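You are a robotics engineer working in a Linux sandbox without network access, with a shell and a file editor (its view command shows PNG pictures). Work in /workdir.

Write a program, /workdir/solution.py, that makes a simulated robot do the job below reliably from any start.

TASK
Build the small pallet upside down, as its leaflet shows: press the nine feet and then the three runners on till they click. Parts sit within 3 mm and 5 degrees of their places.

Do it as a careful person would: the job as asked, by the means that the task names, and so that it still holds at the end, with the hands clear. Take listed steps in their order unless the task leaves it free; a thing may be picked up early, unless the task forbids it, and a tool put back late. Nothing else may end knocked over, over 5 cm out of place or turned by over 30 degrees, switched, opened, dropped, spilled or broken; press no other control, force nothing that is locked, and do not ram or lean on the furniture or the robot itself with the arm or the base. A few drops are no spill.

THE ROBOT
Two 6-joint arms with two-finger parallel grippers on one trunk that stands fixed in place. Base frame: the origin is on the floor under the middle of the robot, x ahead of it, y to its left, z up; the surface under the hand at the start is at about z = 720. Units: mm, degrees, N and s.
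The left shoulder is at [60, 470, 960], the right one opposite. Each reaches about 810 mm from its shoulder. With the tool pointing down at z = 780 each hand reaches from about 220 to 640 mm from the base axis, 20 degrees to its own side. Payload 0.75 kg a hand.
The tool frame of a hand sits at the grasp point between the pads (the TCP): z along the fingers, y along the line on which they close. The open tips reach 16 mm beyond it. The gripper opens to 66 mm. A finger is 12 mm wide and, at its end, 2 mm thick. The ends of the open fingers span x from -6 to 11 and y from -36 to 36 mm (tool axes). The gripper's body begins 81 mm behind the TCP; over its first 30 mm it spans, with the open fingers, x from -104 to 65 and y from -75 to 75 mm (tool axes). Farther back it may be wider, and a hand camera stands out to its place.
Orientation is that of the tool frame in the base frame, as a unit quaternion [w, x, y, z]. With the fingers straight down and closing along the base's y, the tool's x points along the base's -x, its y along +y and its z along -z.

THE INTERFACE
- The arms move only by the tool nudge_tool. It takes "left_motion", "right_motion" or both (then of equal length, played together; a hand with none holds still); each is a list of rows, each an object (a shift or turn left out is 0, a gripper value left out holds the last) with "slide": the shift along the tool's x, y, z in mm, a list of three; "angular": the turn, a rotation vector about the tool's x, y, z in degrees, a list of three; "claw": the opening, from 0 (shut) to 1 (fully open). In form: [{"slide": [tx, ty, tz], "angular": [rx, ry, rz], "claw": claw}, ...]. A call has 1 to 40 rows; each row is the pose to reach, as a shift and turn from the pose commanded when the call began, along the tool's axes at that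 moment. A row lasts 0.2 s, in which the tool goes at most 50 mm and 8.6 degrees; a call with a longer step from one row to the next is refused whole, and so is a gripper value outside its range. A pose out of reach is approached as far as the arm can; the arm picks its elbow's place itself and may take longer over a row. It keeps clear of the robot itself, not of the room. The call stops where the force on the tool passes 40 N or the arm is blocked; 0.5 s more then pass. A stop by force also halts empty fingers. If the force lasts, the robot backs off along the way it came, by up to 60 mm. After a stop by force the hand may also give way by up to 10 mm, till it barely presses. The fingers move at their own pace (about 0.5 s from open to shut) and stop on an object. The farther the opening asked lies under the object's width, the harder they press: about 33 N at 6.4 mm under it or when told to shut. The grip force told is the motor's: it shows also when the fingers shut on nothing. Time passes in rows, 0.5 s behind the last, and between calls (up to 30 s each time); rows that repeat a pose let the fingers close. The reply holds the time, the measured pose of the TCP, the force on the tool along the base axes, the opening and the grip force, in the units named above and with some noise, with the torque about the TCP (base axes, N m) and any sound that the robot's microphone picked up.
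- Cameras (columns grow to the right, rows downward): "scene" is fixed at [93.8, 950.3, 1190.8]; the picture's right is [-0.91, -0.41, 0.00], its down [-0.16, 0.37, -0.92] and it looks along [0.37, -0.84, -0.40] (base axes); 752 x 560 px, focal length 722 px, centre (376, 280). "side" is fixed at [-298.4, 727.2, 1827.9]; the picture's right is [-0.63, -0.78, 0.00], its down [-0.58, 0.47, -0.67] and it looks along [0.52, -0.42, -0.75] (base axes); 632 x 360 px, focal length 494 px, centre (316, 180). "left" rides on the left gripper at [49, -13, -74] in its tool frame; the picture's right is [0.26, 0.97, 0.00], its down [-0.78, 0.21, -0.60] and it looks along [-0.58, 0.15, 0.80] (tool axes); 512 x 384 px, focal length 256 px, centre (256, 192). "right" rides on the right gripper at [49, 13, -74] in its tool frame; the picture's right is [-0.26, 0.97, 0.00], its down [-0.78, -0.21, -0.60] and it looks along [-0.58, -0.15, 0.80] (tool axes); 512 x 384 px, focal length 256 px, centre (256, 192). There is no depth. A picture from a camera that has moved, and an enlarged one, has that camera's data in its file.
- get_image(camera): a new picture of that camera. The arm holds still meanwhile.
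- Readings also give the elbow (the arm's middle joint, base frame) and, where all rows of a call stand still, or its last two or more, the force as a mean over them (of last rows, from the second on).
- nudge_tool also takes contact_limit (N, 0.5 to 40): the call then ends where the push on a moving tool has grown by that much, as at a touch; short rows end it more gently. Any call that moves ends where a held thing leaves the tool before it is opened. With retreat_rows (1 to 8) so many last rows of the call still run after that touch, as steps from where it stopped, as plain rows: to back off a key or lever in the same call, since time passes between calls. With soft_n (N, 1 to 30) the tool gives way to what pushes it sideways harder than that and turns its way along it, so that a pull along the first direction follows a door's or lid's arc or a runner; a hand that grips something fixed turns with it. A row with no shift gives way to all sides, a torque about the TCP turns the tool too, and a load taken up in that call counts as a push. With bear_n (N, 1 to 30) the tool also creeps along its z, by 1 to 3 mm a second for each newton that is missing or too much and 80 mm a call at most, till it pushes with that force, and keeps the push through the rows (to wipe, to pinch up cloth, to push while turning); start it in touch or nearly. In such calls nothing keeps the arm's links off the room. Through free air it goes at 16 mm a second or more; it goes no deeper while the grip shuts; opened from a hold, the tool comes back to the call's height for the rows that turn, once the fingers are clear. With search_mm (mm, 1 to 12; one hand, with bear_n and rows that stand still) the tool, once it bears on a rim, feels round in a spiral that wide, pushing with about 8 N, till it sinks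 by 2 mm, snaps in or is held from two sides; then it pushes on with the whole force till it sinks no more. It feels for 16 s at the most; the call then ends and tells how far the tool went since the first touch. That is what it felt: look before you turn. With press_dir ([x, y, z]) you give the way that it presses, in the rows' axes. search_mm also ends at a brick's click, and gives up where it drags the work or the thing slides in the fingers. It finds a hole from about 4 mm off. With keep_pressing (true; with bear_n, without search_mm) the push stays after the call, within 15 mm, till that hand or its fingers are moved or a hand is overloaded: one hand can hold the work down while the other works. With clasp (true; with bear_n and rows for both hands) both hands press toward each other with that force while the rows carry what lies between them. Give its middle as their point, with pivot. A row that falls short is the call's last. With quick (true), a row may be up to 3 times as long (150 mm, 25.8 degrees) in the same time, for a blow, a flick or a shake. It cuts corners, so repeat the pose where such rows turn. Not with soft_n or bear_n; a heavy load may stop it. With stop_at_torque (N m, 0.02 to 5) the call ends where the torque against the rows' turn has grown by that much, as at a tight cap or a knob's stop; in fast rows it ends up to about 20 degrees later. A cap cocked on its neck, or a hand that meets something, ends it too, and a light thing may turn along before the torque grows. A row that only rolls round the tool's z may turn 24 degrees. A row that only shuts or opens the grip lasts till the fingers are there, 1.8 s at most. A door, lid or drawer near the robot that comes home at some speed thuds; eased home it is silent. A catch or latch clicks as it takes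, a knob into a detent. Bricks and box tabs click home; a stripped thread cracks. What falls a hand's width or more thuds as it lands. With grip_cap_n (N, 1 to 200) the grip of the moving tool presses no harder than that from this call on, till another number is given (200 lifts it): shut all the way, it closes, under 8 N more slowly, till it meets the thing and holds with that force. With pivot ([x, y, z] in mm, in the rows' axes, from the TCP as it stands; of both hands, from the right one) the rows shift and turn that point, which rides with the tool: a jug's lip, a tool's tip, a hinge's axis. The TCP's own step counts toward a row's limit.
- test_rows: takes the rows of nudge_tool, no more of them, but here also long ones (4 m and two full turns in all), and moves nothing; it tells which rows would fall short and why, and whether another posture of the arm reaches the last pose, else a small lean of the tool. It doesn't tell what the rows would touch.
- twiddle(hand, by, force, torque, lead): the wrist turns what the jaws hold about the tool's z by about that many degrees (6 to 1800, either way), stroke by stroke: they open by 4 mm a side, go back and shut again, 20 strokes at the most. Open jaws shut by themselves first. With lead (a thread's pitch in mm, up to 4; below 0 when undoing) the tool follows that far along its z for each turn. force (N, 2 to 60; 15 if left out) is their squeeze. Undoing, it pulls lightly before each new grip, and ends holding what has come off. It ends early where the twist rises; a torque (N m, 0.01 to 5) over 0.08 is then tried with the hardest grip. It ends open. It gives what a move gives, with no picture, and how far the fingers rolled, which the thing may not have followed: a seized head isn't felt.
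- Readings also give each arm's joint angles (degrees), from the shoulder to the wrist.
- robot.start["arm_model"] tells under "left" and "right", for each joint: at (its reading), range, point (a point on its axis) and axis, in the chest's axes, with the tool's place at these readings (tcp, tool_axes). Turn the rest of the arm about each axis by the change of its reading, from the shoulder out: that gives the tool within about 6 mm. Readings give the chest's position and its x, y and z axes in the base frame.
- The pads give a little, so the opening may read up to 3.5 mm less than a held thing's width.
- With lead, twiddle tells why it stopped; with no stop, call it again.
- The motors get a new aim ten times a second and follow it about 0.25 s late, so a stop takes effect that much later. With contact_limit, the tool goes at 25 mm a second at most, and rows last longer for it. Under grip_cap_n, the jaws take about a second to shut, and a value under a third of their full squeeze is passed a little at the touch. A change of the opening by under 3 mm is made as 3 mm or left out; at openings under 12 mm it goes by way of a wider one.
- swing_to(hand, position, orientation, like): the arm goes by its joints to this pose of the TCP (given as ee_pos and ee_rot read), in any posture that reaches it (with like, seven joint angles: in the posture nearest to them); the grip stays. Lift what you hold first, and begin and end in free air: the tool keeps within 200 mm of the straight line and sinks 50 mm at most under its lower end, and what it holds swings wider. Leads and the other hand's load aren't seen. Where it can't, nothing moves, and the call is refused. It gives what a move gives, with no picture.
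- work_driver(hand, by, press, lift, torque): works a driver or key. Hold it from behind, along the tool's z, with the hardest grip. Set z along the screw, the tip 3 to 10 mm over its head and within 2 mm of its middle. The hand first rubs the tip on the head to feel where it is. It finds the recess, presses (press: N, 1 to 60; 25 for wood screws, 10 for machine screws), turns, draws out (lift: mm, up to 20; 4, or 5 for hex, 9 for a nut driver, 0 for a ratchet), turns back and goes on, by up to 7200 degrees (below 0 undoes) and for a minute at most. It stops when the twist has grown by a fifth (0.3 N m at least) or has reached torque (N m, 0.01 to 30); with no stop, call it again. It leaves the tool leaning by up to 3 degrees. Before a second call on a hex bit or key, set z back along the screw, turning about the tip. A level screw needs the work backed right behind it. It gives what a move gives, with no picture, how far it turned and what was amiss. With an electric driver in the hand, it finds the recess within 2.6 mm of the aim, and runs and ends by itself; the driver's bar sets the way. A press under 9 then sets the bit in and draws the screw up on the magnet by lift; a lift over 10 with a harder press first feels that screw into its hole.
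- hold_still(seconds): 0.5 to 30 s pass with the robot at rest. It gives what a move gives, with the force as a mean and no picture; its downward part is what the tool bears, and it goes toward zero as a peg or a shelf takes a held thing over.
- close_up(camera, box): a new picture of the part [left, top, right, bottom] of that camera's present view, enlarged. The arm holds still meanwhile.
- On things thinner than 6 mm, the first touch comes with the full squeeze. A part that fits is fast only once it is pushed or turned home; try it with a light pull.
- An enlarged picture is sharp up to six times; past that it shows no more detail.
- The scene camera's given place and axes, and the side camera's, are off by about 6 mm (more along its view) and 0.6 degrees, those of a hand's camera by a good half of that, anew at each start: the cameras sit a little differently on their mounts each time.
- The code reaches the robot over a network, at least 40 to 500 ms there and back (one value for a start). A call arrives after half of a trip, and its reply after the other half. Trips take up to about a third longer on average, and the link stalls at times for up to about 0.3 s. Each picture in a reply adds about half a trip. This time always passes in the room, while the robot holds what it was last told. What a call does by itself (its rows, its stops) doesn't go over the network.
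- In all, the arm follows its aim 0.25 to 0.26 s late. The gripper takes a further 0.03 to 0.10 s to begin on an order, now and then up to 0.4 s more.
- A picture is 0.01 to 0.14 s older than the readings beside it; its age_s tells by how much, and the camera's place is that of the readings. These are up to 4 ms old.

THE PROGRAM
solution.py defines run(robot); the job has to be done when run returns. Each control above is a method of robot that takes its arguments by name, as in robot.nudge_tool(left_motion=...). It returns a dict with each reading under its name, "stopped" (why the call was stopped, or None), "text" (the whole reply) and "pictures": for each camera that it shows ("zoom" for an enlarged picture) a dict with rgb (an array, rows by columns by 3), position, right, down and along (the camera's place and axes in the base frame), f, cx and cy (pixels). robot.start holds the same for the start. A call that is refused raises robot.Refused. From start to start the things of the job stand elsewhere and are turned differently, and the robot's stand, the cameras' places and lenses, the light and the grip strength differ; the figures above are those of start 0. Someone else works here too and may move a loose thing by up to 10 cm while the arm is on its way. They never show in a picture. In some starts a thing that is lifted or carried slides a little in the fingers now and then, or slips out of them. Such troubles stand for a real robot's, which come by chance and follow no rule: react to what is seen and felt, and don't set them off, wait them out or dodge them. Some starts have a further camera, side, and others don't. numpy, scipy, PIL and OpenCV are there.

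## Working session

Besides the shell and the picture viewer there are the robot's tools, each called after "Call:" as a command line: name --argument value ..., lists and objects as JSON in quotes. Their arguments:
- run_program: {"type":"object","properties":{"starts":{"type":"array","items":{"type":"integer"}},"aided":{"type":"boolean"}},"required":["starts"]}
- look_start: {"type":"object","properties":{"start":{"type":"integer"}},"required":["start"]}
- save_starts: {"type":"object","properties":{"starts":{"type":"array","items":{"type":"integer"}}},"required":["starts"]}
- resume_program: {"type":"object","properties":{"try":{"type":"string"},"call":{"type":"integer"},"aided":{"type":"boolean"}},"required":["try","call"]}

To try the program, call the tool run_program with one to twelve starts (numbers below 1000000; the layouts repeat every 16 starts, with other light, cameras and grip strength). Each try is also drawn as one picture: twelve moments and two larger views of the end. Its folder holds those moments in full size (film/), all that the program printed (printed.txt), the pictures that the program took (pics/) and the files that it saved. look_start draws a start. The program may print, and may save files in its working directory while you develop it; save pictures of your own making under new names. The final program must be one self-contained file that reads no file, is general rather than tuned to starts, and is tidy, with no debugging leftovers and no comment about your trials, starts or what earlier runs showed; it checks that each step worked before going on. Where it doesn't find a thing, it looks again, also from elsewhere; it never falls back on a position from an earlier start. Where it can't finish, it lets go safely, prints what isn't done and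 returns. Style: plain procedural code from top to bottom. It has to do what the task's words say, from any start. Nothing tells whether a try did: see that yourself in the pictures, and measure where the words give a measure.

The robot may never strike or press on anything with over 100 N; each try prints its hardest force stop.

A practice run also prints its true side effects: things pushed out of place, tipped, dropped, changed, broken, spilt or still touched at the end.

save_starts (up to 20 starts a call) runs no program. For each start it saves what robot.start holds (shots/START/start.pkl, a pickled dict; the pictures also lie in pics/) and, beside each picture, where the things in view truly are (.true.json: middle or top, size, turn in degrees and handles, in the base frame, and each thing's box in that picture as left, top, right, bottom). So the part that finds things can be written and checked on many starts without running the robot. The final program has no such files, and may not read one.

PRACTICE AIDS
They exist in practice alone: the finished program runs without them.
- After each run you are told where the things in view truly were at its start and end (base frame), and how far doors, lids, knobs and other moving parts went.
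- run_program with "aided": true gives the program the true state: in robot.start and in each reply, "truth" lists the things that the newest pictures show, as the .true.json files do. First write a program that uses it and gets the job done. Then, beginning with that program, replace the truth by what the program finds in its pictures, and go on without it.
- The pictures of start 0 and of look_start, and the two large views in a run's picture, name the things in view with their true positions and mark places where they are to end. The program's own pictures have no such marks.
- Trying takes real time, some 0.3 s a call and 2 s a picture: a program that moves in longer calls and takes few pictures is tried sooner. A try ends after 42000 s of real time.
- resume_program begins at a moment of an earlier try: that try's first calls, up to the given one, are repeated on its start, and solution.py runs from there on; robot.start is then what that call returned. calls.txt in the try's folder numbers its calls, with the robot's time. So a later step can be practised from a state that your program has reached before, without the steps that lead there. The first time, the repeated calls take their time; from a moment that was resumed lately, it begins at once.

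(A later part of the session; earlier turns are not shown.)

```bash
cd /workdir && ls && cat mk.sh && wc -l src/*.py src_v25/*.py && cat ed.py
```

```text
c211.pkl
cal1.py
cal2.py
dv.py
ed.py
final_v22.py
fit1.py
fit2.py
fit3.py
found.pkl
fr1.py
fr2.py
gp.py
kin.py
lay.py
mc.py
mk.sh
mkcal.py
mkscen.py
mont.py
mr.py
off.py
pics
refit.py
rp.py
runs
shots
solution.py
src
src_v20
src_v21
src_v22
src_v23
src_v24
src_v25
start0
stiff.py
sv.py
t1.py
t10.py
t11.py
t12.py
t13.py
t14.py
t15.py
t16.py
t17.py
t18.py
t19.py
t2.py
t20.py
t21.py
t22.py
t23.py
t24.py
t25.py
t26.py
t27.py
t28.py
t29.py
t3.py
t30.py
t31.py
t32.py
t33.py
t34.py
t35.py
t36.py
t37.py
t4.py
t5.py
t6.py
t7.py
t8.py
t9.py
t9b.py
v
vis.py
#!/bin/bash
cd /workdir; if [ "$1" = final ]; then cat src/core.py src/see.py src/job.py > solution.py; else cat src/core.py src/see.py src/job.py src/dbg.py > solution.py; fi; python -c "import ast;ast.parse(open('solution.py').read())"
     6 src/cal107.py
     6 src/cal108.py
   660 src/core.py
    91 src/dbg.py
    25 src/drops.py
    23 src/exp1.py
    45 src/exp2.py
   105 src/exp3.py
    78 src/exp4.py
    24 src/exp5.py
    15 src/exp6.py
   578 src/job.py
    13 src/resume.py
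    14 src/scen.py
    27 src/scen2.py
    11 src/scen3.py
    13 src/scen4.py
   442 src/see.py
     6 src_v25/cal107.py
     6 src_v25/cal108.py
   660 src_v25/core.py
    91 src_v25/dbg.py
    23 src_v25/exp1.py
    45 src_v25/exp2.py
   105 src_v25/exp3.py
    78 src_v25/exp4.py
    24 src_v25/exp5.py
    15 src_v25/exp6.py
   565 src_v25/job.py
    13 src_v25/resume.py
    14 src_v25/scen.py
    27 src_v25/scen2.py
    11 src_v25/scen3.py
    13 src_v25/scen4.py
   409 src_v25/see.py
  4281 total
def rep(t,a,b):
    assert t.count(a)==1,(t.count(a),a); return t.replace(a,b)
def fn(t,name,new):
    """replace top-level function"""
    i=t.index('def '+name+'(');k=t.find('\n\n\n',i)
    if k<0: k=len(t)-1
    return t[:i]+new.strip('\n')+t[k:]
class F:
    def __init__(s,n): s.n='/workdir/src/'+n+'.py';s.t=open(s.n).read()
    def rep(s,a,b): s.t=rep(s.t,a,b);return s
    def fn(s,n,new): s.t=fn(s.t,n,new);return s
    def save(s): open(s.n,'w').write(s.t)
```

```bash
cd /workdir && sed -n 1,520p src/job.py
```

```text
# ---------------------------------------------------------------- planning

def goal_at(shape, place, axes, on_the_deck, cost=0.0, seat=False):
    """A pose for a part, in the deck's axes or the base's; a seat is one where the part is pressed home."""
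    return {"shape": shape, "place": np.array(place, float), "axes": axes,
            "on_deck": on_the_deck, "cost": cost, "seat": seat}


def part_at(goal):
    deck = world["deck"] if goal["on_deck"] else np.zeros(3)
    return {"shape": goal["shape"], "place": on_deck(deck, *goal["place"]), "axes": about_z(deck[2]) @ goal["axes"]}


def goal_of(part):
    """The goal that a part fills where it lies."""
    if floor_under(part["place"]) < RIB_Z:
        return goal_at(part["shape"], part["place"], part["axes"], False)
    return goal_at(part["shape"], in_deck(part["place"]), about_z(-world["deck"][2]) @ part["axes"], True)


def hold(shape, point, tilt, roll=0.0, back=0.0, claw=1.0, cost=0.0, side=np.eye(3)):
    """A way to hold a part at one of its points, from a side, given as the part's pose in the tool's axes."""
    axes = (side @ pointing(0.0, tilt) @ about_z(roll)).T
    width = 44.5 if shape is FOOT else 47.0 if abs(axes[1, 1]) > 0.5 else 29.0
    return {"shape": shape, "place": back * UP - axes @ point, "axes": axes, "claw": claw, "width": width, "cost": cost}


STANDING_HOLDS = [hold(FOOT, [0, 0, 14], tilt, cost=0.4 * tilt) for tilt in range(10, 56, 5)]
RAISING_HOLDS = [hold(FOOT, [0, 0, 8], 50, back=back, cost=1.5 * back) for back in (0, 3)]
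LYING_HOLDS = [hold(FOOT, [0, 0, 8], tilt, roll, back, 0.9, 0.3 * abs(tilt - 90) + 1.5 * back)
               for tilt in range(50, 141, 10) for roll in (0, 180) for back in (2, 6, 10)]
RUNNER_HOLDS = [hold(RUNNER, [x, 0, z], tilt, claw=0.92, cost=0.4 * tilt - 0.5 * x + 5 * (z + 3))
                for tilt in range(12, 37, 4) for x in (0, -12, -24) for z in (-3, 5)]
OFF_MIDDLE_HOLDS = [hold(RUNNER, [x, 0, 0], tilt, claw=0.92, cost=abs(x) + 0.4 * tilt)
                    for tilt in (5, 20, 35) for x in (-55, -40, 25, 40, 55)]
PEGS_UP_HOLDS = [hold(RUNNER, [x, 0, z], tilt, claw=0.92, cost=abs(x) + 0.4 * tilt, side=PEGS_UP)
                 for tilt in (5, 15, 25, 35) for x, z in ((0, -19), (-35, -16), (35, -16), (-55, -16), (55, -16))]
PEG_HOLDS = [hold(RUNNER, [0, 0, -22], 48, roll, 7.5, 0.8, side=PEGS_UP @ about_z(90)) for roll in (0, 180)]

# Places on the deck where one hand can leave a part for the other: a foot in a cell, a runner's pegs on cross ribs.
FOOT_STOPS = [goal_at(FOOT, [-59.15, y, 762], np.eye(3), True) for y in (-105, -63, 63, 105)]
RUNNER_STOPS = [goal_at(RUNNER, [-34.5, side * y, RIB_Z + 26], about_z(side * yaw), True,
                        0.2 * abs(y - 84) + 0.5 * abs(yaw))
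                for side in (-1, 1)
                for y, yaw in ((62, 0), (72, 0), (84, 0), (96, 0), (106, 0), (72, 10), (84, 10), (96, -10))]
PEGS_UP_STOPS = [dict(stop, place=stop["place"] - 26 * UP, axes=stop["axes"] @ PEGS_UP) for stop in RUNNER_STOPS]
LYING_STOPS = [goal_at(FOOT, [-59.15, y, RIB_Z + 23], about_z(yaw) @ about_y(90), True)
               for y in (-84, -60, 60, 84) for yaw in (0, 180)]


def gap_to(part, points):
    local = (points - part["place"]) @ part["axes"]
    if part["shape"] is FOOT:
        beyond = np.c_[np.hypot(local[:, 0], local[:, 1]) - 23, np.abs(local[:, 2]) - 32]
    else:
        beyond = np.abs(local + 13 * UP) - [144, 24, 13]
    return (np.linalg.norm(np.maximum(beyond, 0), axis=1) + np.minimum(beyond.max(1), 0)).min()


def pose_cost(hand, place, axes, points, parts):
    """How poor a tool pose is: near the arm's limits, with a straight wrist, or close to other things."""
    reach = max(reach_of(hand, place, axes), reach_of(hand, place - 40 * axes[:, 2], axes))
    if reach > 602:
        return IMPOSSIBLE
    q, drawn_back = joints_for(hand, place, axes), joints_for(hand, place - 80 * axes[:, 2], axes)
    wrist = place - (HAND_LENGTH + 80) * axes[:, 2] - true_shoulder(hand)
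    cost = 0.03 * max(reach - 560, 0) ** 2 + 0.05 * max(240 - np.hypot(*wrist[:2]), 140 - wrist[0], 0) ** 2
    cost += 0.1 * max(28 - q[4], 0) ** 2 + 0.1 * (abs(q[3]) + abs(q[5])) + 20 * abs(axes[2, 1])
    cost += (np.maximum(np.maximum(JOINT_LOW - q, q - JOINT_HIGH) + 10, 0) ** 2).sum()
    cost += (np.maximum(np.maximum(JOINT_LOW - drawn_back, drawn_back - JOINT_HIGH) + 6, 0) ** 2).sum()
    cost += 0.5 * max(np.abs(q - drawn_back)[3:].max() - 30, 0)
    cost += sum(60 for p, a in world["failed"] if np.linalg.norm(p - place) < 25 and np.trace(a.T @ axes) > 2.9)
    points = points @ axes.T + place
    gaps = [(points[:, 2] - floor_under(points)).min()]
    gaps += [gap_to(part, points) for part in parts if np.linalg.norm(part["place"] - place) < 280]
    x, y, z = in_deck(points[points[:, 2] > 775]).T
    into_leaflet = np.where(np.abs(y - 50) < 250, x - 175 - 0.5 * (z - TABLE_Z), 0).max(initial=0)
    return cost + into_leaflet + sum(0.3 * max(10 - gap, 0) ** 2 + 10 * max(1 - gap, 0) for gap in gaps)


def tool_pose(load, part, spin):
    axes = part["axes"] @ about_z(spin) @ load["axes"].T
    return part["place"] - axes @ load["place"], axes


def best_spin(hand, load, part, others):
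    """The cost of the best way to have a held part in a pose, and its turn about the part's own axis."""
    points, choices = hand_points(66 * load["claw"]), [(IMPOSSIBLE, 0)]
    for spin in range(0, 360, 10 if part["shape"] is FOOT else 180):
        place, axes = tool_pose(load, part, spin)
        if axes[2, 2] < -0.55:
            choices.append((pose_cost(hand, place, axes, points, others), spin))
    return min(choices)


def seated_parts():
    return [part_at(seat) for seat in world["fitted"]]


def parts_besides(part):
    return [other for other in world["loose"] if other is not part] + seated_parts()


def plan(hand, part, holds, goals, others):
    """The cheapest of these holds and goals for one hand."""
    best = {"cost": IMPOSSIBLE}
    for load in holds:
        cost, spin = best_spin(hand, load, part, others)
        for goal in goals:
            total = cost + load["cost"] + goal["cost"]
            if total < best["cost"]:
                total += best_spin(hand, load, part_at(goal), others)[0]
            if total < best["cost"]:
                best = {"cost": total, "hand": hand, "load": load, "spin": spin, "goal": goal, "holds": holds}
    return best


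def cheapest(plans):
    return min(plans, key=lambda choice: choice["cost"])


def bench_goals(others, height, attitudes):
    """Poses on the places of the tray that have been cleared."""
    spots = [np.r_[spot, TRAY_Z + height] for spot in world["bench"]]
    spots = [spot for spot in spots if all(gap_to(other, spot[None]) > 38 for other in others)]
    return [goal_at(FOOT, spot, axes, False, 0.1 * np.linalg.norm(spot[:2] - np.mean(world["bench"], 0)))
            for spot in spots for axes in attitudes]


def is_vacant(pose, part):
    """Whether a part in this pose would keep clear of the other loose ones."""
    points = np.vstack(pose["shape"]) @ pose["axes"].T + pose["place"]
    return all(gap_to(other, points) > 8 for other in world["loose"] if other is not part)


def vacant(goals, part, cost=0.0):
    """Those goals in which a part would keep clear of the other loose ones, with a further cost."""
    return [dict(goal, cost=goal["cost"] + cost) for goal in goals if is_vacant(part_at(goal), part)]


def route_to_seat(part, seat, others):
    """The next move of an upright part: to its seat, or to a stop where it can be taken anew."""
    is_foot, seats = part["shape"] is FOOT, vacant([seat], part)
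    holds, stops = (STANDING_HOLDS, FOOT_STOPS) if is_foot else (RUNNER_HOLDS, RUNNER_STOPS)
    best = cheapest([plan(hand, part, holds, seats, others) for hand in SIDE])
    if best["cost"] <= 40:
        return best
    stops = vacant(stops, part, 15)
    for stop in stops:
        stop["cost"] += min(plan(hand, part_at(stop), holds, seats, others)["cost"] for hand in SIDE)
    holds = holds if is_foot else holds + OFF_MIDDLE_HOLDS
    return cheapest([best] + [plan(hand, part, holds, stops, others) for hand in SIDE])


def route_to_upright(foot, others):
    """The next move of a fallen foot: onto its peg, or to a place where it lies handier for that."""
    cells, load = vacant(FOOT_STOPS, foot, 40), RAISING_HOLDS[-1]
    stands = {"left": bench_goals(others, 32, [np.eye(3)]) + cells, "right": cells}
    best = cheapest([plan(hand, foot, RAISING_HOLDS, stands[hand], others) for hand in SIDE])
    if best["cost"] < 55:
        return best
    standing = {hand: min([goal["cost"] + best_spin(hand, load, part_at(goal), others)[0] for goal in goals],
                          default=IMPOSSIBLE) for hand, goals in stands.items()}
    stops = vacant(LYING_STOPS, foot, 10)
    beds = bench_goals(others, 23, [about_z(yaw) @ about_y(93) for yaw in range(0, 360, 30)]) + stops
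    for bed in beds:
        bed["cost"] += min(standing[hand] + best_spin(hand, load, part_at(bed), others)[0] for hand in SIDE)
    beds = sorted(beds, key=lambda bed: bed["cost"])[:12]
    best = cheapest([best, plan("left", foot, LYING_HOLDS, beds, others)])
    if best["cost"] < 100:
        return best
    for stop in stops:
        stop["cost"] = min(stop["cost"], 10 + plan("left", part_at(stop), LYING_HOLDS[::3], beds, others)["cost"])
    return cheapest([best, plan("right", foot, LYING_HOLDS, stops, others)])


def rack_goals(runner, rolls):
    """Vacant poses for a runner, rolled about its length, on the places of its tray."""
    goals = []
    for spot, yaw in world["rack"]:
        off_middle = np.linalg.norm(spot - np.mean([other for other, _ in world["rack"]], 0))
        for swing, roll in [(swing, roll) for swing in (0, -20, 20) for roll in rolls]:
            pose = on_tray(spot, about_z(yaw + swing) @ turn([roll, 0, 0]))
            goals.append(goal_at(RUNNER, pose["place"], pose["axes"], False, 0.2 * (off_middle + abs(swing))))
    return vacant(goals, runner)


def route_to_side(runner, others):
    """The next move of a runner with its pegs up: onto its side by a peg, or to a place with more room for that."""
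    rolling = plan("right", runner, PEG_HOLDS, rack_goals(runner, (-82, 82)), others)
    goals = rack_goals(runner, [180])
    for goal in goals:
        goal["cost"] += 10 + min(best_spin("right", load, part_at(goal), others)[0] for load in PEG_HOLDS)
    best = cheapest([dict(rolling, cost=1.5 * rolling["cost"]), plan("right", runner, PEGS_UP_HOLDS, goals, others)])
    if best["cost"] < FEASIBLE or floor_under(runner["place"]) < RIB_Z:
        return best
    stops = vacant(PEGS_UP_STOPS, runner, 10)
    for stop in stops:
        stop["cost"] += plan("right", part_at(stop), PEGS_UP_HOLDS, goals, others)["cost"]
    return cheapest([best, plan("left", runner, PEGS_UP_HOLDS, stops, others)])


def next_move(seat):
    """The loose part to take next for a seat, and the plan for it; parts on the deck go first, fallen ones last."""
    parts = [part for part in world["loose"] if part["shape"] is seat["shape"]]
    onward = np.array([1, 0.2, 0] if seat["shape"] is FOOT else [0, -1, 0])
    parts.sort(key=lambda part: (floor_under(part["place"]) < RIB_Z, not is_standing(part), part["place"] @ onward))
    choices = []
    for part in parts:
        others = parts_besides(part)
        if part["shape"] is FOOT and not is_standing(part):
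            choices.append(dict(route_to_upright(part, others), part=part))
        elif part["axes"][2, 2] < 0:
            choices.append(dict(route_to_side(part, others), part=part))
        else:
            choices.append(dict(route_to_seat(part, seat, others), part=part))
        if choices[-1]["cost"] < FEASIBLE:
            break
    if not choices or cheapest(choices)["cost"] > 2 * FEASIBLE:
        raise Mishap("no part for the next seat is in sight and within reach")
    return cheapest(choices)


# ---------------------------------------------------------------- looking round

# Where a hand looks from: place from the deck's middle (y toward the hand's side), height and tilt.
FOOT_STATIONS = [(-150, 260, 950, -15), (-150, 420, 950, -15), (-10, 430, 950, -12), (110, 380, 940, 0),
                 (110, 220, 940, 5), (-10, 250, 950, -12)]
RUNNER_STATIONS = [(-90, 300, 960, -15), (-60, 400, 960, -15)]
DECK_STATIONS = [(-170, 110, 950, -10), (-30, 130, 950, -5), (-70, 20, 940, 10), (-190, 0, 950, -5)]


def look_from(robot, hand, station, jitter=0.0):
    x, y, z, tilt = station
    place = on_deck(world["deck"], x + jitter, SIDE[hand] * y - jitter, z)
    axes = pointing(bearing(hand, place), tilt)
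    travel(robot, hand, within_reach(hand, place, axes, 570.0), axes)
    return look(robot, hand)


def use_hand(robot, hand):
    """Takes the other hand out of the way."""
    park(robot, "right" if hand == "left" else "left")


def find_deck(robot, hand):
    for station in DECK_STATIONS:
        view = look_from(robot, hand, station)
        fit = locate_from_deck(view, 140, 30)
        if fit:
            swing = view["axes"] @ fit["axes"].T
            world["deck"] = np.r_[(view["place"] - swing @ (fit["place"] - DECK_Z * UP))[:2], heading(swing[:, 0])]
            return
    raise Trouble("the deck can't be found")


def survey(robot, shape, expected):
    """Finds the loose parts of a kind: on and around their tray and, if some are missing, on the deck as well."""
    hand, stations = ("left", FOOT_STATIONS) if shape is FOOT else ("right", RUNNER_STATIONS)
    other = "right" if hand == "left" else "left"
    views, jitter = [], 25.0 * (world["surveys"] % 3) * (-1) ** world["surveys"]
    world["surveys"] += 1
    for eye, places in ((hand, stations), (hand, DECK_STATIONS), (other, DECK_STATIONS)):
        use_hand(robot, eye)
        views += [look_from(robot, eye, station, jitter) for station in places]
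        if places is DECK_STATIONS and not follow_deck(views[-3], 0.0, 0.0, seated_parts()):
            find_deck(robot, eye)
        low, high = 120 if places is stations else -260 if eye == hand else -340, 620
        centre = world["deck"][:2] + [40, SIDE[hand] * (low + high) / 2]
        if shape is FOOT:
            found = find_feet(views, centre, 300, (high - low) / 2, seated_parts(), expected)
        else:
            found = [runner for runner in find_runners(views, centre, 300, (high - low) / 2)
                     if all(np.linalg.norm(runner["place"] - other["place"]) > 20 for other in seated_parts())]
        world["loose"] = sorted(found, key=lambda part: -part["score"])[:expected]
        if count_sure(found) >= expected:
            break


def is_rolled(part):
    """Whether a part is a runner that leans too much to be gripped."""
    return part["shape"] is RUNNER and abs(part["axes"][2, 1]) > (0.3 if floor_under(part["place"]) < RIB_Z else 0.6)


def sight_pose(hand, part):
    """A tool pose from which the hand's camera sees a part well."""
    if part["shape"] is RUNNER:
        axes = pointing(wrap(heading(part["axes"][:, 0]), 180), 0)
        return within_reach(hand, part["place"] + axes @ [120, 0, -160], axes, 575.0), axes
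    for tilt in range(5, 41, 5):
        axes = pointing(bearing(hand, part["place"]), tilt)
        place = part["place"] + axes @ [12, 0, -108]
        place[2] = max(place[2], 858.0)
        if reach_of(hand, place, axes) < 572:
            break
    return within_reach(hand, place, axes), axes


def refit(views, part):
    return refit_foot(views, part, (4, 3, 2, 1.5)) if part["shape"] is FOOT else refit_runner(views, part)


def inspect(robot, hand, part, claw=None):
    """Looks at a part from close by and renews its pose; gives the view."""
    travel(robot, hand, *sight_pose(hand, part), claw)
    view = look(robot, hand)
    if part["shape"] is FOOT:
        guesses = [part]
        if not is_standing(part):
            guesses = [resting_at(part["place"], np.eye(3))]
            guesses += [dict(part, axes=about_z(yaw) @ part["axes"]) for yaw in (0, -15, 15, -30, 30, 180)]
        seen = match_foot([view], guesses, 15)
        if seen["score"] < SURE_SCORE:
            seen = match_foot([view], [seen] + [resting_at(part["place"], axes) for axes in ANY_ATTITUDE], 15)
    elif is_rolled(part):
        seen = way_round([view], part)
    else:
        seen = way_up([view], refit_runner([view], part, WIDE_REACHES))
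    if seen["score"] < 0.45:
        raise Mishap("a part is not where it was")
    part.update(seen)
    return view


# ---------------------------------------------------------------- handling parts

def take(robot, choice):
    """Picks up the chosen part, unless a close look shows that it needs another plan."""
    hand, part = choice["hand"], choice["part"]
    seemed_standing = is_standing(part)
    use_hand(robot, hand)
    first_view = inspect(robot, hand, part, 1.0)
    if is_standing(part) != seemed_standing:
        return
    choice = plan(hand, part, choice["holds"], [choice["goal"]], parts_besides(part))
    if choice["cost"] > 2 * FEASIBLE:
        raise Mishap("a part can't be gripped where it lies")
    load = choice["load"]
    place, axes = tool_pose(load, part, choice["spin"])
    world["failed"].append((place, axes))
    travel(robot, hand, place - 80 * axes[:, 2], axes, load["claw"])
    move(robot, hand, place - 55 * axes[:, 2], axes)
    view = look(robot, hand)
    part.update(refit([first_view, view], part))
    seen = refit([view], part)
    if seen["score"] < 0.3 or np.linalg.norm(seen["place"] - part["place"]) > 8:
        raise Mishap("a part has moved")
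    place, axes = tool_pose(load, part, choice["spin"])
    move(robot, hand, place - 28 * axes[:, 2], axes, 15.0)
    settle(robot, hand, place, axes, 2.0)
    set_claw(robot, hand, 0.0)
    if abs(arms[hand]["width"] - load["width"]) > 5:
        raise Mishap("the grip missed a part")
    world["failed"].pop()
    offset = (part["place"] - tool(hand)[0]) @ tool(hand)[1] * [1, 0, 1]
    pitch = turn_of(tool(hand)[1].T @ axes)[1]
    arms[hand]["load"] = dict(load, place=offset, axes=about_y(pitch) @ load["axes"], tries=0,
                              goal=choice["goal"], origin=goal_of(part), grasp=(place, axes))
    world["loose"] = [other for other in world["loose"] if other is not part]


def tip_back(robot, runner):
    """Pushes a runner that leans or lies on its side over onto its pegs."""
    nearer = min(SIDE, key=lambda hand: np.linalg.norm(runner["place"] - true_shoulder(hand)))
    use_hand(robot, nearer)
    inspect(robot, nearer, runner)
    toward_pegs = -unit(runner["axes"][:, 2] * [1, 1, 0])
    touch, ways = runner["place"] + (20 * abs(runner["axes"][2, 1]) - 7) * UP, []
    for hand in SIDE:
        for tilt in range(0, 41, 10):
            axes = pointing(wrap(heading(runner["axes"][:, 0]), 180), tilt)
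            for along in (0, -60, 60):
                middle = touch + along * runner["axes"][:, 0] - 16 * axes[:, 2]
                places = [middle + push * toward_pegs for push in (-25, 50)]
                cost = sum(pose_cost(hand, place, axes, hand_points(0), parts_besides(runner)) for place in places)
                ways.append({"cost": cost + 0.2 * abs(along), "hand": hand, "places": places, "axes": axes})
    way = cheapest(ways)
    if way["cost"] > 2 * FEASIBLE:
        raise Mishap("a runner that lies on its side can't be reached")
    hand, (first, last), axes = way["hand"], way["places"], way["axes"]
    use_hand(robot, hand)
    travel(robot, hand, first + 70 * UP, axes, 0.0)
    settle(robot, hand, first + 40 * UP, axes, 4.0)
    settle(robot, hand, first, axes, 3.0)
    move(robot, hand, last, axes, 6.0, False)
    move(robot, hand, last + 70 * UP, axes, 20.0, False)
    raise Mishap("a runner had to be tipped back onto its pegs")


def held_part(hand):
    load, (place, axes) = arms[hand]["load"], tool(hand)
    return {"shape": load["shape"], "place": place + axes @ load["place"], "axes": axes @ load["axes"]}


def line_up(robot, hand, goal, spin):
    """Brings the held part just over a goal, looking at both on the way; gives the tool's pose at the goal."""
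    load = arms[hand]["load"]
    place, axes = tool_pose(load, part_at(goal), spin)
    travel(robot, hand, within_reach(hand, np.r_[place[:2], max(place[2] + 60, 868)], axes, 592.0), axes)
    for height in (38.0, 20.0):
        view = look(robot, hand)
        seen = fit_load(view, load)
        if seen["score"] > 0.45:
            swing = np.linalg.norm(turn_of(seen["axes"] @ load["axes"].T))
            load.update(place=seen["place"], axes=seen["axes"])
            if swing > 15:
                raise Mishap("a part has turned in the fingers")
        if goal["on_deck"] and not follow_deck(view, *goal["place"][:2], parts_besides(None) + [held_part(hand)]):
            before = world["deck"]
            find_deck(robot, hand)
            if np.abs(world["deck"] - before).max() > 3:
                raise Mishap("the deck has moved")
            travel(robot, hand, *view["tool"])
        place, axes = tool_pose(load, part_at(goal), spin)
        move(robot, hand, place + (height + 12) * UP, axes, 20.0)
        settle(robot, hand, place + height * UP, axes, 4.0 if height > 20 else 2.0)
    return place, axes


def press(robot, hand, place, axes, force):
    """Pushes the held part toward its seat and eases off in one call; gives how far it then stands over its seat."""
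    seated = solve_joints(hand, arms[hand]["q"], place, axes)
    per_newton = np.degrees(np.degrees(chain(hand, seated)[2][:3].T @ -UP) / 1000 / JOINT_STIFFNESS)
    touching = seated + arms[hand]["bias"] + [0, 1.2, 0, 0, 0, 0]
    pushes = [force / 2] + [force] * 4 + [force / 2, 2]
    send(robot, hand, [chain(hand, touching + push * per_newton)[:2] for push in pushes])
    return tool(hand)[0][2] - place[2]


def let_go(robot, hand, claw=1.0):
    """Opens the fingers, centres them again if the hand springs aside, and draws them back."""
    arms[hand]["load"] = None
    place, axes = tool(hand)
    set_claw(robot, hand, claw)
    if abs((tool(hand)[0] - place) @ axes[:, 1]) > 3:
        move(robot, hand, place, axes, 15.0)
    move(robot, hand, place - 55 * axes[:, 2], axes, 20.0, False)


def press_home(robot, hand, place, axes):
    """Presses harder step by step till the held part clicks; tells whether it did."""
    snaps = world["snaps"]
    for force in (11, 17, 23, 29, 35, 40, 46):
        height = press(robot, hand, place, axes, force)
        if world["snaps"] > snaps or height > 7:
            break
    if world["snaps"] > snaps and height > 2:
        press(robot, hand, place, axes, 29)
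    arms[hand]["lead"][:] = 0
    send(robot, hand, [chain(hand, command_for(hand, arms[hand]["q"]) - JOINT_SAG)[:2]] * 2)
    return world["snaps"] > snaps


def set_down(robot, hand):
    """Lowers the held part step by step where it was taken from, till it touches, and lets it go."""
    place, axes = arms[hand]["load"]["grasp"]
    travel(robot, hand, place + 56 * UP, axes)
    for height in range(48, -9, -8):
        before = tool(hand)[0][2]
        move(robot, hand, place + height * UP, axes, 10.0, False)
        if height < 48 and before - tool(hand)[0][2] < 3:
            break
    let_go(robot, hand, arms[hand]["load"]["claw"])


def deliver(robot, hand):
    """Puts the held part down at its goal, or presses it home if that is its seat; after two misses, puts it back."""
    load, snaps = arms[hand]["load"], world["snaps"]
    load["tries"] += 1
    for goal, most_tries in ((load["goal"], 2), (load["origin"], 3)):
        cost, spin = best_spin(hand, load, part_at(goal), parts_besides(None))
        if load["tries"] <= most_tries and cost < 2 * FEASIBLE:
            break
    else:
        set_down(robot, hand)
        raise Mishap("a part has been set down by feel")
    place, axes = line_up(robot, hand, goal, spin)
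    move(robot, hand, place + (2.0 if goal["seat"] else -1.5) * UP, axes, 10.0, False)
    if goal["seat"] and world["snaps"] == snaps and not press_home(robot, hand, place, axes):
        raise Mishap("a part doesn't click into its seat")
    if not goal["seat"] and tool(hand)[0][2] > place[2] + 7:
        raise Mishap("a part doesn't go down into its place")
    part = part_at(goal)
    world["fitted" if goal["seat"] else "loose"].append(goal if goal["seat"] else part)
    let_go(robot, hand, 1.0 if goal["seat"] else load["claw"])
    if goal is load["origin"]:
        raise Mishap("a part has been put back")
    if is_rolled(part):
        raise Mishap("a runner had to be rolled onto its side")
    if goal["seat"]:
        seen = refit([look(robot, hand)], part)
        if seen["score"] < 0.4 or np.linalg.norm(seen["place"] - part["place"]) > 8:
            try:
                inspect(robot, hand, part)
            except Mishap:
                world["fitted"].pop()
                raise


def fill_seat(robot, seat, remaining):
    """Moves parts until one is pressed into the seat; looks round again after whatever goes wrong."""
    count, mishaps, must_look = len(world["fitted"]), 0, not world["loose"]
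    for _ in range(24):
        try:
            if not any(arm["load"] for arm in arms.values()):
                if must_look:
                    clear_hands(robot)
                    survey(robot, seat["shape"], remaining)
                    must_look = False
                    note_trays()
                for runner in filter(is_rolled, world["loose"]):
                    tip_back(robot, runner)
                take(robot, next_move(seat))
            for hand, arm in arms.items():
                if arm["load"]:
                    deliver(robot, hand)
        except Mishap as mishap:
            print("trying again:", mishap)
```

```bash
cd /workdir && sed -n 520,600p src/job.py; cat mr.py; cat mc.py; cat src/drops.py
```

```text
            print("trying again:", mishap)
            mishaps += 1
            must_look = not any(arm["load"] for arm in arms.values())
        if len(world["fitted"]) > count:
            return
        if mishaps >= 10:
            break
    raise Trouble("no part could be pressed into the next seat")


def note_trays():
    """Keeps the places where the parts first lay, for righting fallen ones later."""
    upright = [part for part in world["loose"] if is_standing(part)]
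    if not world["bench"]:
        spots = np.array([part["place"][:2] for part in upright if part["shape"] is FOOT])
        world["bench"] = [0.8 * spot + 0.2 * spots.mean(0) for spot in spots]
    if not world["rack"]:
        world["rack"] = [(part["place"][:2], heading(part["axes"][:, 0])) for part in upright
                         if part["shape"] is RUNNER]


def clear_hands(robot):
    for hand in SIDE:
        if tool(hand)[0][2] < 835 or arms[hand]["width"] < 55:
            let_go(robot, hand)


def stop_safely(robot):
    """Sets a held part down where it was taken from, and takes both hands away."""
    for hand, arm in arms.items():
        try:
            if arm["load"]:
                set_down(robot, hand)
        except Mishap as mishap:
            print(mishap)
    clear_hands(robot)
    for hand in SIDE:
        park(robot, hand)


def run(robot):
    set_up(robot)
    seats = [goal_at(FOOT, [x, y, FOOT_SEAT_Z], np.eye(3), True, seat=True) for x, y in SOCKETS]
    seats += [goal_at(RUNNER, [0, y, RUNNER_SEAT_Z], np.eye(3), True, seat=True) for y in (COLUMN_Y, 0, -COLUMN_Y)]
    try:
        for hand in ("left", "right"):
            use_hand(robot, hand)
            calibrate(robot, hand, hand == "right")
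        for number, seat in enumerate(seats):
            world["loose"] = [part for part in world["loose"] if part["shape"] is seat["shape"]]
            fill_seat(robot, seat, sum(later["shape"] is seat["shape"] for later in seats[number:]))
        print("The pallet is built.")
    except (Trouble, Mishap, robot.Refused) as trouble:
        done = len(world["fitted"])
        print(f"Not finished ({trouble}): {max(9 - done, 0)} feet and {min(12 - done, 3)} runners are not pressed on.")
    try:
        stop_safely(robot)
    except (Mishap, robot.Refused) as trouble:
        print("The hands could not be parked:", trouble)
"""planner-only trials with dropped runners"""
exec(open('mc.py').read().split("if __name__=='__main__':\n    a,n")[0])
def rdrop(a,b,rng):
    for _ in range(400):
        p=a['place']+(b['place']-a['place'])*rng.uniform(0,1.0)+np.r_[rng.normal(0,20),rng.normal(0,35),0]
        yaw=heading(a['axes'][:,0])+rng.normal(0,9);up=rng.uniform()<.4;ax=about_z(yaw)@(PEGS_UP if up else np.eye(3))
        y=in_deck(p)[1]
        if -235<y<-190: continue
        if y<-200: r=on_tray(p,ax)
        else: r=dict(place=np.r_[p[:2],RIB_Z+(0 if up else rng.choice([15,26]))],axes=ax)
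        r=dict(r,shape=RUNNER,score=.9);pts=np.vstack(RUNNER)@ax.T+r['place']
        if y>-200 and rng.uniform()<.15 and not up: r['place'][2]=824;pts=np.vstack(RUNNER+RUNNER_PEGS)@ax.T+r['place']
        if all(gap_to(o,pts)>-0.5 for o in parts_besides(None)): return r
def trial(seed,drop=True):
    rng=np.random.default_rng(seed);s=seed%16;init(s,rng);when=rng.integers(0,5) if drop else -1;n=0;out=[];worst=0;info=''
    world['fitted']=[goal_at(FOOT,[x,y,FOOT_SEAT_Z],np.eye(3),True,seat=True) for x,y in SOCKETS]
    world['loose']=[dict(on_tray(np.array(t['centre'],float),about_z(wrap(t['yaw']+90,180))),shape=RUNNER,score=.9) for t in LAY[s] if t['name']=='pallet runner'];note_trays()
    for seat in [goal_at(RUNNER,[0,y,RUNNER_SEAT_Z],np.eye(3),True,seat=True) for y in (COLUMN_Y,0,-COLUMN_Y)]:
        for k in range(12):
            try: c=next_move(seat)
            except Mishap: return 'NONE',s,info,out
            part,g=c['part'],c['goal'];pose=part_at(g);o=parts_besides(part)
            own=best_spin(c['hand'],c['load'],part,o)[0],best_spin(c['hand'],c['load'],pose,o)[0]
            world['loose']=[p for p in world['loose'] if p is not part]
            kind='S' if g['seat'] else ('d' if g['on_deck'] else 'b')+('u' if is_standing(pose) else 'l' if abs(pose['axes'][2,2])<.5 else 'f')
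            x=(c['load']['axes'].T@-c['load']['place'])[0]
            out.append(f"{c['hand'][0].upper()}{'' if is_standing(part) else '_'}{kind}{own[0]:.0f}/{own[1]:.0f}x{x:.0f}")
            worst=max(worst,*own)
            if n==when:
                r=rdrop(part,pose,rng);world['loose'].append(r);out[-1]+='!'
                info=f"fit{len(world['fitted'])} at {in_deck(r['place'])} up{r['axes'][2,2]<0} yaw{heading(r['axes'][:,0]):.0f}";n+=1;continue
            n+=1
            if g['seat']: world['fitted'].append(g);break
            if kind=='bl':
                pose=dict(on_tray(pose['place']-40*unit(pose['axes'][:,2]*[1,1,0]),about_z(heading(pose['axes'][:,0]))),shape=RUNNER)
                pts=np.vstack(RUNNER)@pose['axes'].T+pose['place']
                if any(gap_to(x,pts)<0 for x in o): out[-1]+='(hits)';pose=dict(part_at(g),**on_tray(g['place'],pose['axes']))
            world['loose'].append(pose)
        else: return 'LOOP',s,info,out
    return ('ok' if worst<FEASIBLE else f'hard{worst:.0f}'),s,info,out
a,n=int(sys.argv[2]),int(sys.argv[3]);res={}
for seed in range(a,a+n):
    t=time.process_time();r,s,info,out=trial(seed,'nodrop' not in sys.argv);res[r[:4]]=res.get(r[:4],0)+1
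    if r!='ok' or 'v' in sys.argv or any('hits' in x for x in out): print(seed,r,'L',s,info,' '.join(out[:14]),f'{time.process_time()-t:.0f}s',flush=True)
print(res)
"""planner-only trials with dropped feet: python mc.py srcdir first_seed count"""
import json,glob,sys,time
SRC=sys.argv[1]
exec(open('lay.py').read().split("if __name__")[0])
exec(open(SRC+'/core.py').read()+open(SRC+'/see.py').read()+open(SRC+'/job.py').read())
np.set_printoptions(precision=0,suppress=True,linewidth=170)
def init(s,rng):
    T=LAY[s];d=[t for t in T if t['name']=='pallet deck'][0]
    arms.clear();world.clear()
    for h in SIDE: arms[h]={'calibration':np.zeros(18),'load':None}
    world.update(deck=np.array(d['centre'][:2]+[wrap(d['yaw']+90,180)],float),loose=[],fitted=[],bench=[],rack=[],failed=[])
    for t in T:
        if t['name']=='pallet foot':
            world['loose'].append(dict(shape=FOOT,place=np.array(t['centre'],float),axes=np.eye(3) if t['tilt']<10 else about_z(rng.uniform(0,360))@about_y(93),score=.9))
    note_trays()
def dropped(a,b,rng):
    for _ in range(200):
        p=a+(b-a)*rng.uniform(0,1.05)+np.r_[rng.normal(0,rng.choice([35,80]),2),0]
        u=rng.uniform();deck=floor_under(p)>=RIB_Z
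        tilt=0 if u<.07 else 180 if u<.14 else rng.choice([45,70,135]) if u<.3 and deck else 93
        f=dict(resting_at(p,about_z(rng.uniform(0,360))@about_y(tilt) if tilt else np.eye(3)),shape=FOOT,score=.8)
        if tilt==180 and deck: f['place'][2]=RIB_Z+33
        pts=np.vstack(FOOT)@f['axes'].T+f['place']
        x,y,_=in_deck(p)
        edge=abs(abs(x)-152)<20 and abs(y)<222 or abs(abs(y)-202)<20 and abs(x)<172
        if all(gap_to(o,pts)>0 for o in parts_besides(None)) and not edge and x<190: return f,tilt
def trial(seed,drop=True,verbose=False):
    rng=np.random.default_rng(seed);s=seed%16;init(s,rng);when=rng.choice([0,1,1,2,3]+list(range(15))) if drop else -1;n=0;out=[];worst=0;info=''
    seats=[goal_at(FOOT,[x,y,FOOT_SEAT_Z],np.eye(3),True,seat=True) for x,y in SOCKETS]
    for seat in seats:
        for k in range(12):
            try: c=next_move(seat)
            except Mishap: return 'NONE',s,info,out
            part,g=c['part'],c['goal'];pose=part_at(g);o=parts_besides(part)
            own=best_spin(c['hand'],c['load'],part,o)[0],best_spin(c['hand'],c['load'],pose,o)[0]
            world['loose']=[p for p in world['loose'] if p is not part]
            kind='S' if g['seat'] else ('d' if g['on_deck'] else 'b')+('u' if is_standing(pose) else 'l')
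            out.append(f"{c['hand'][0].upper()}{'' if is_standing(part) else '_'}{kind}{own[0]:.0f}/{own[1]:.0f}")
            worst=max(worst,*own)
            if n==when:
                f,tilt=dropped(part['place'],pose['place'],rng);world['loose'].append(f);out[-1]+='!'
                info=f"fit{len(world['fitted'])} at {in_deck(f['place'])} t{tilt} yaw{heading(f['axes'][:,2]):.0f}";n+=1;continue
            n+=1
            pts=np.vstack(FOOT)@pose['axes'].T+pose['place']
            if any(gap_to(x,pts)<2 for x in o): return 'BLOCKED',s,info,out
            if g['seat']: world['fitted'].append(g);break
            world['loose'].append(pose)
        else: return 'LOOP',s,info,out
    return ('ok' if worst<FEASIBLE else f'hard{worst:.0f}'),s,info,out
if __name__=='__main__':
    a,n=int(sys.argv[2]),int(sys.argv[3]);res={}
    for seed in range(a,a+n):
        t=time.process_time();r,s,info,out=trial(seed,'nodrop' not in sys.argv);res[r[:4]]=res.get(r[:4],0)+1
        if r!='ok' or 'v' in sys.argv:
            k=max([i for i,x in enumerate(out) if x.endswith('!')]+[0])
            print(seed,r,'L',s,info,' '.join(out[k:][:14] if 'nodrop' not in sys.argv else out),f'{time.process_time()-t:.0f}s',flush=True)
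    print(res)

DROP={'arm':False,'k':None,'n':0}
_take3=take
def take(robot,c):
    _take3(robot,c);ld=arms[c['hand']]['load']
    DROP['arm']=bool(ld) and DROP['n']<6 and DROP['rng'].uniform()<(0.2 if ld['shape'] is FOOT else 0.3)
_send=send
class Opener:
    def __init__(s,robot,k): s.robot,s.k=robot,k
    def nudge_tool(s,**kw):
        rows=list(kw.values())[0]
        for r in rows[s.k:]: r['claw']=1.0
        return s.robot.nudge_tool(**kw)
def send(robot,hand,poses,claw=None):
    if not(DROP['arm'] and arms[hand]['load']): return _send(robot,hand,poses,claw)
    DROP['arm']=False;DROP['n']+=1;k=min(int(DROP['rng'].integers(6,13)),len(poses)-2);ld=arms[hand]['load'];arms[hand]['load']=None
    _send(Opener(robot,k),hand,poses[:k+2],None);p,R=tool(hand)
    L('SCENARIO drop',nm(ld),'row',k,'of',len(poses),'at',in_deck(p))
    if 'truth' in robot.start:
        robot.hold_still(seconds=2)
        L('   now',[(t['centre'],t['tilt']) for t in robot.get_image(camera='scene')['truth'] if t['name']==nm(ld) and (t['tilt']>5 or t['centre'][2] not in (756,766,737,799))])
    raise Mishap('dropped for practice')
_su3=set_up
def set_up(robot):
    _su3(robot);DROP['rng']=np.random.default_rng(int(robot.start['pictures']['scene']['rgb'].sum())%100000)
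```

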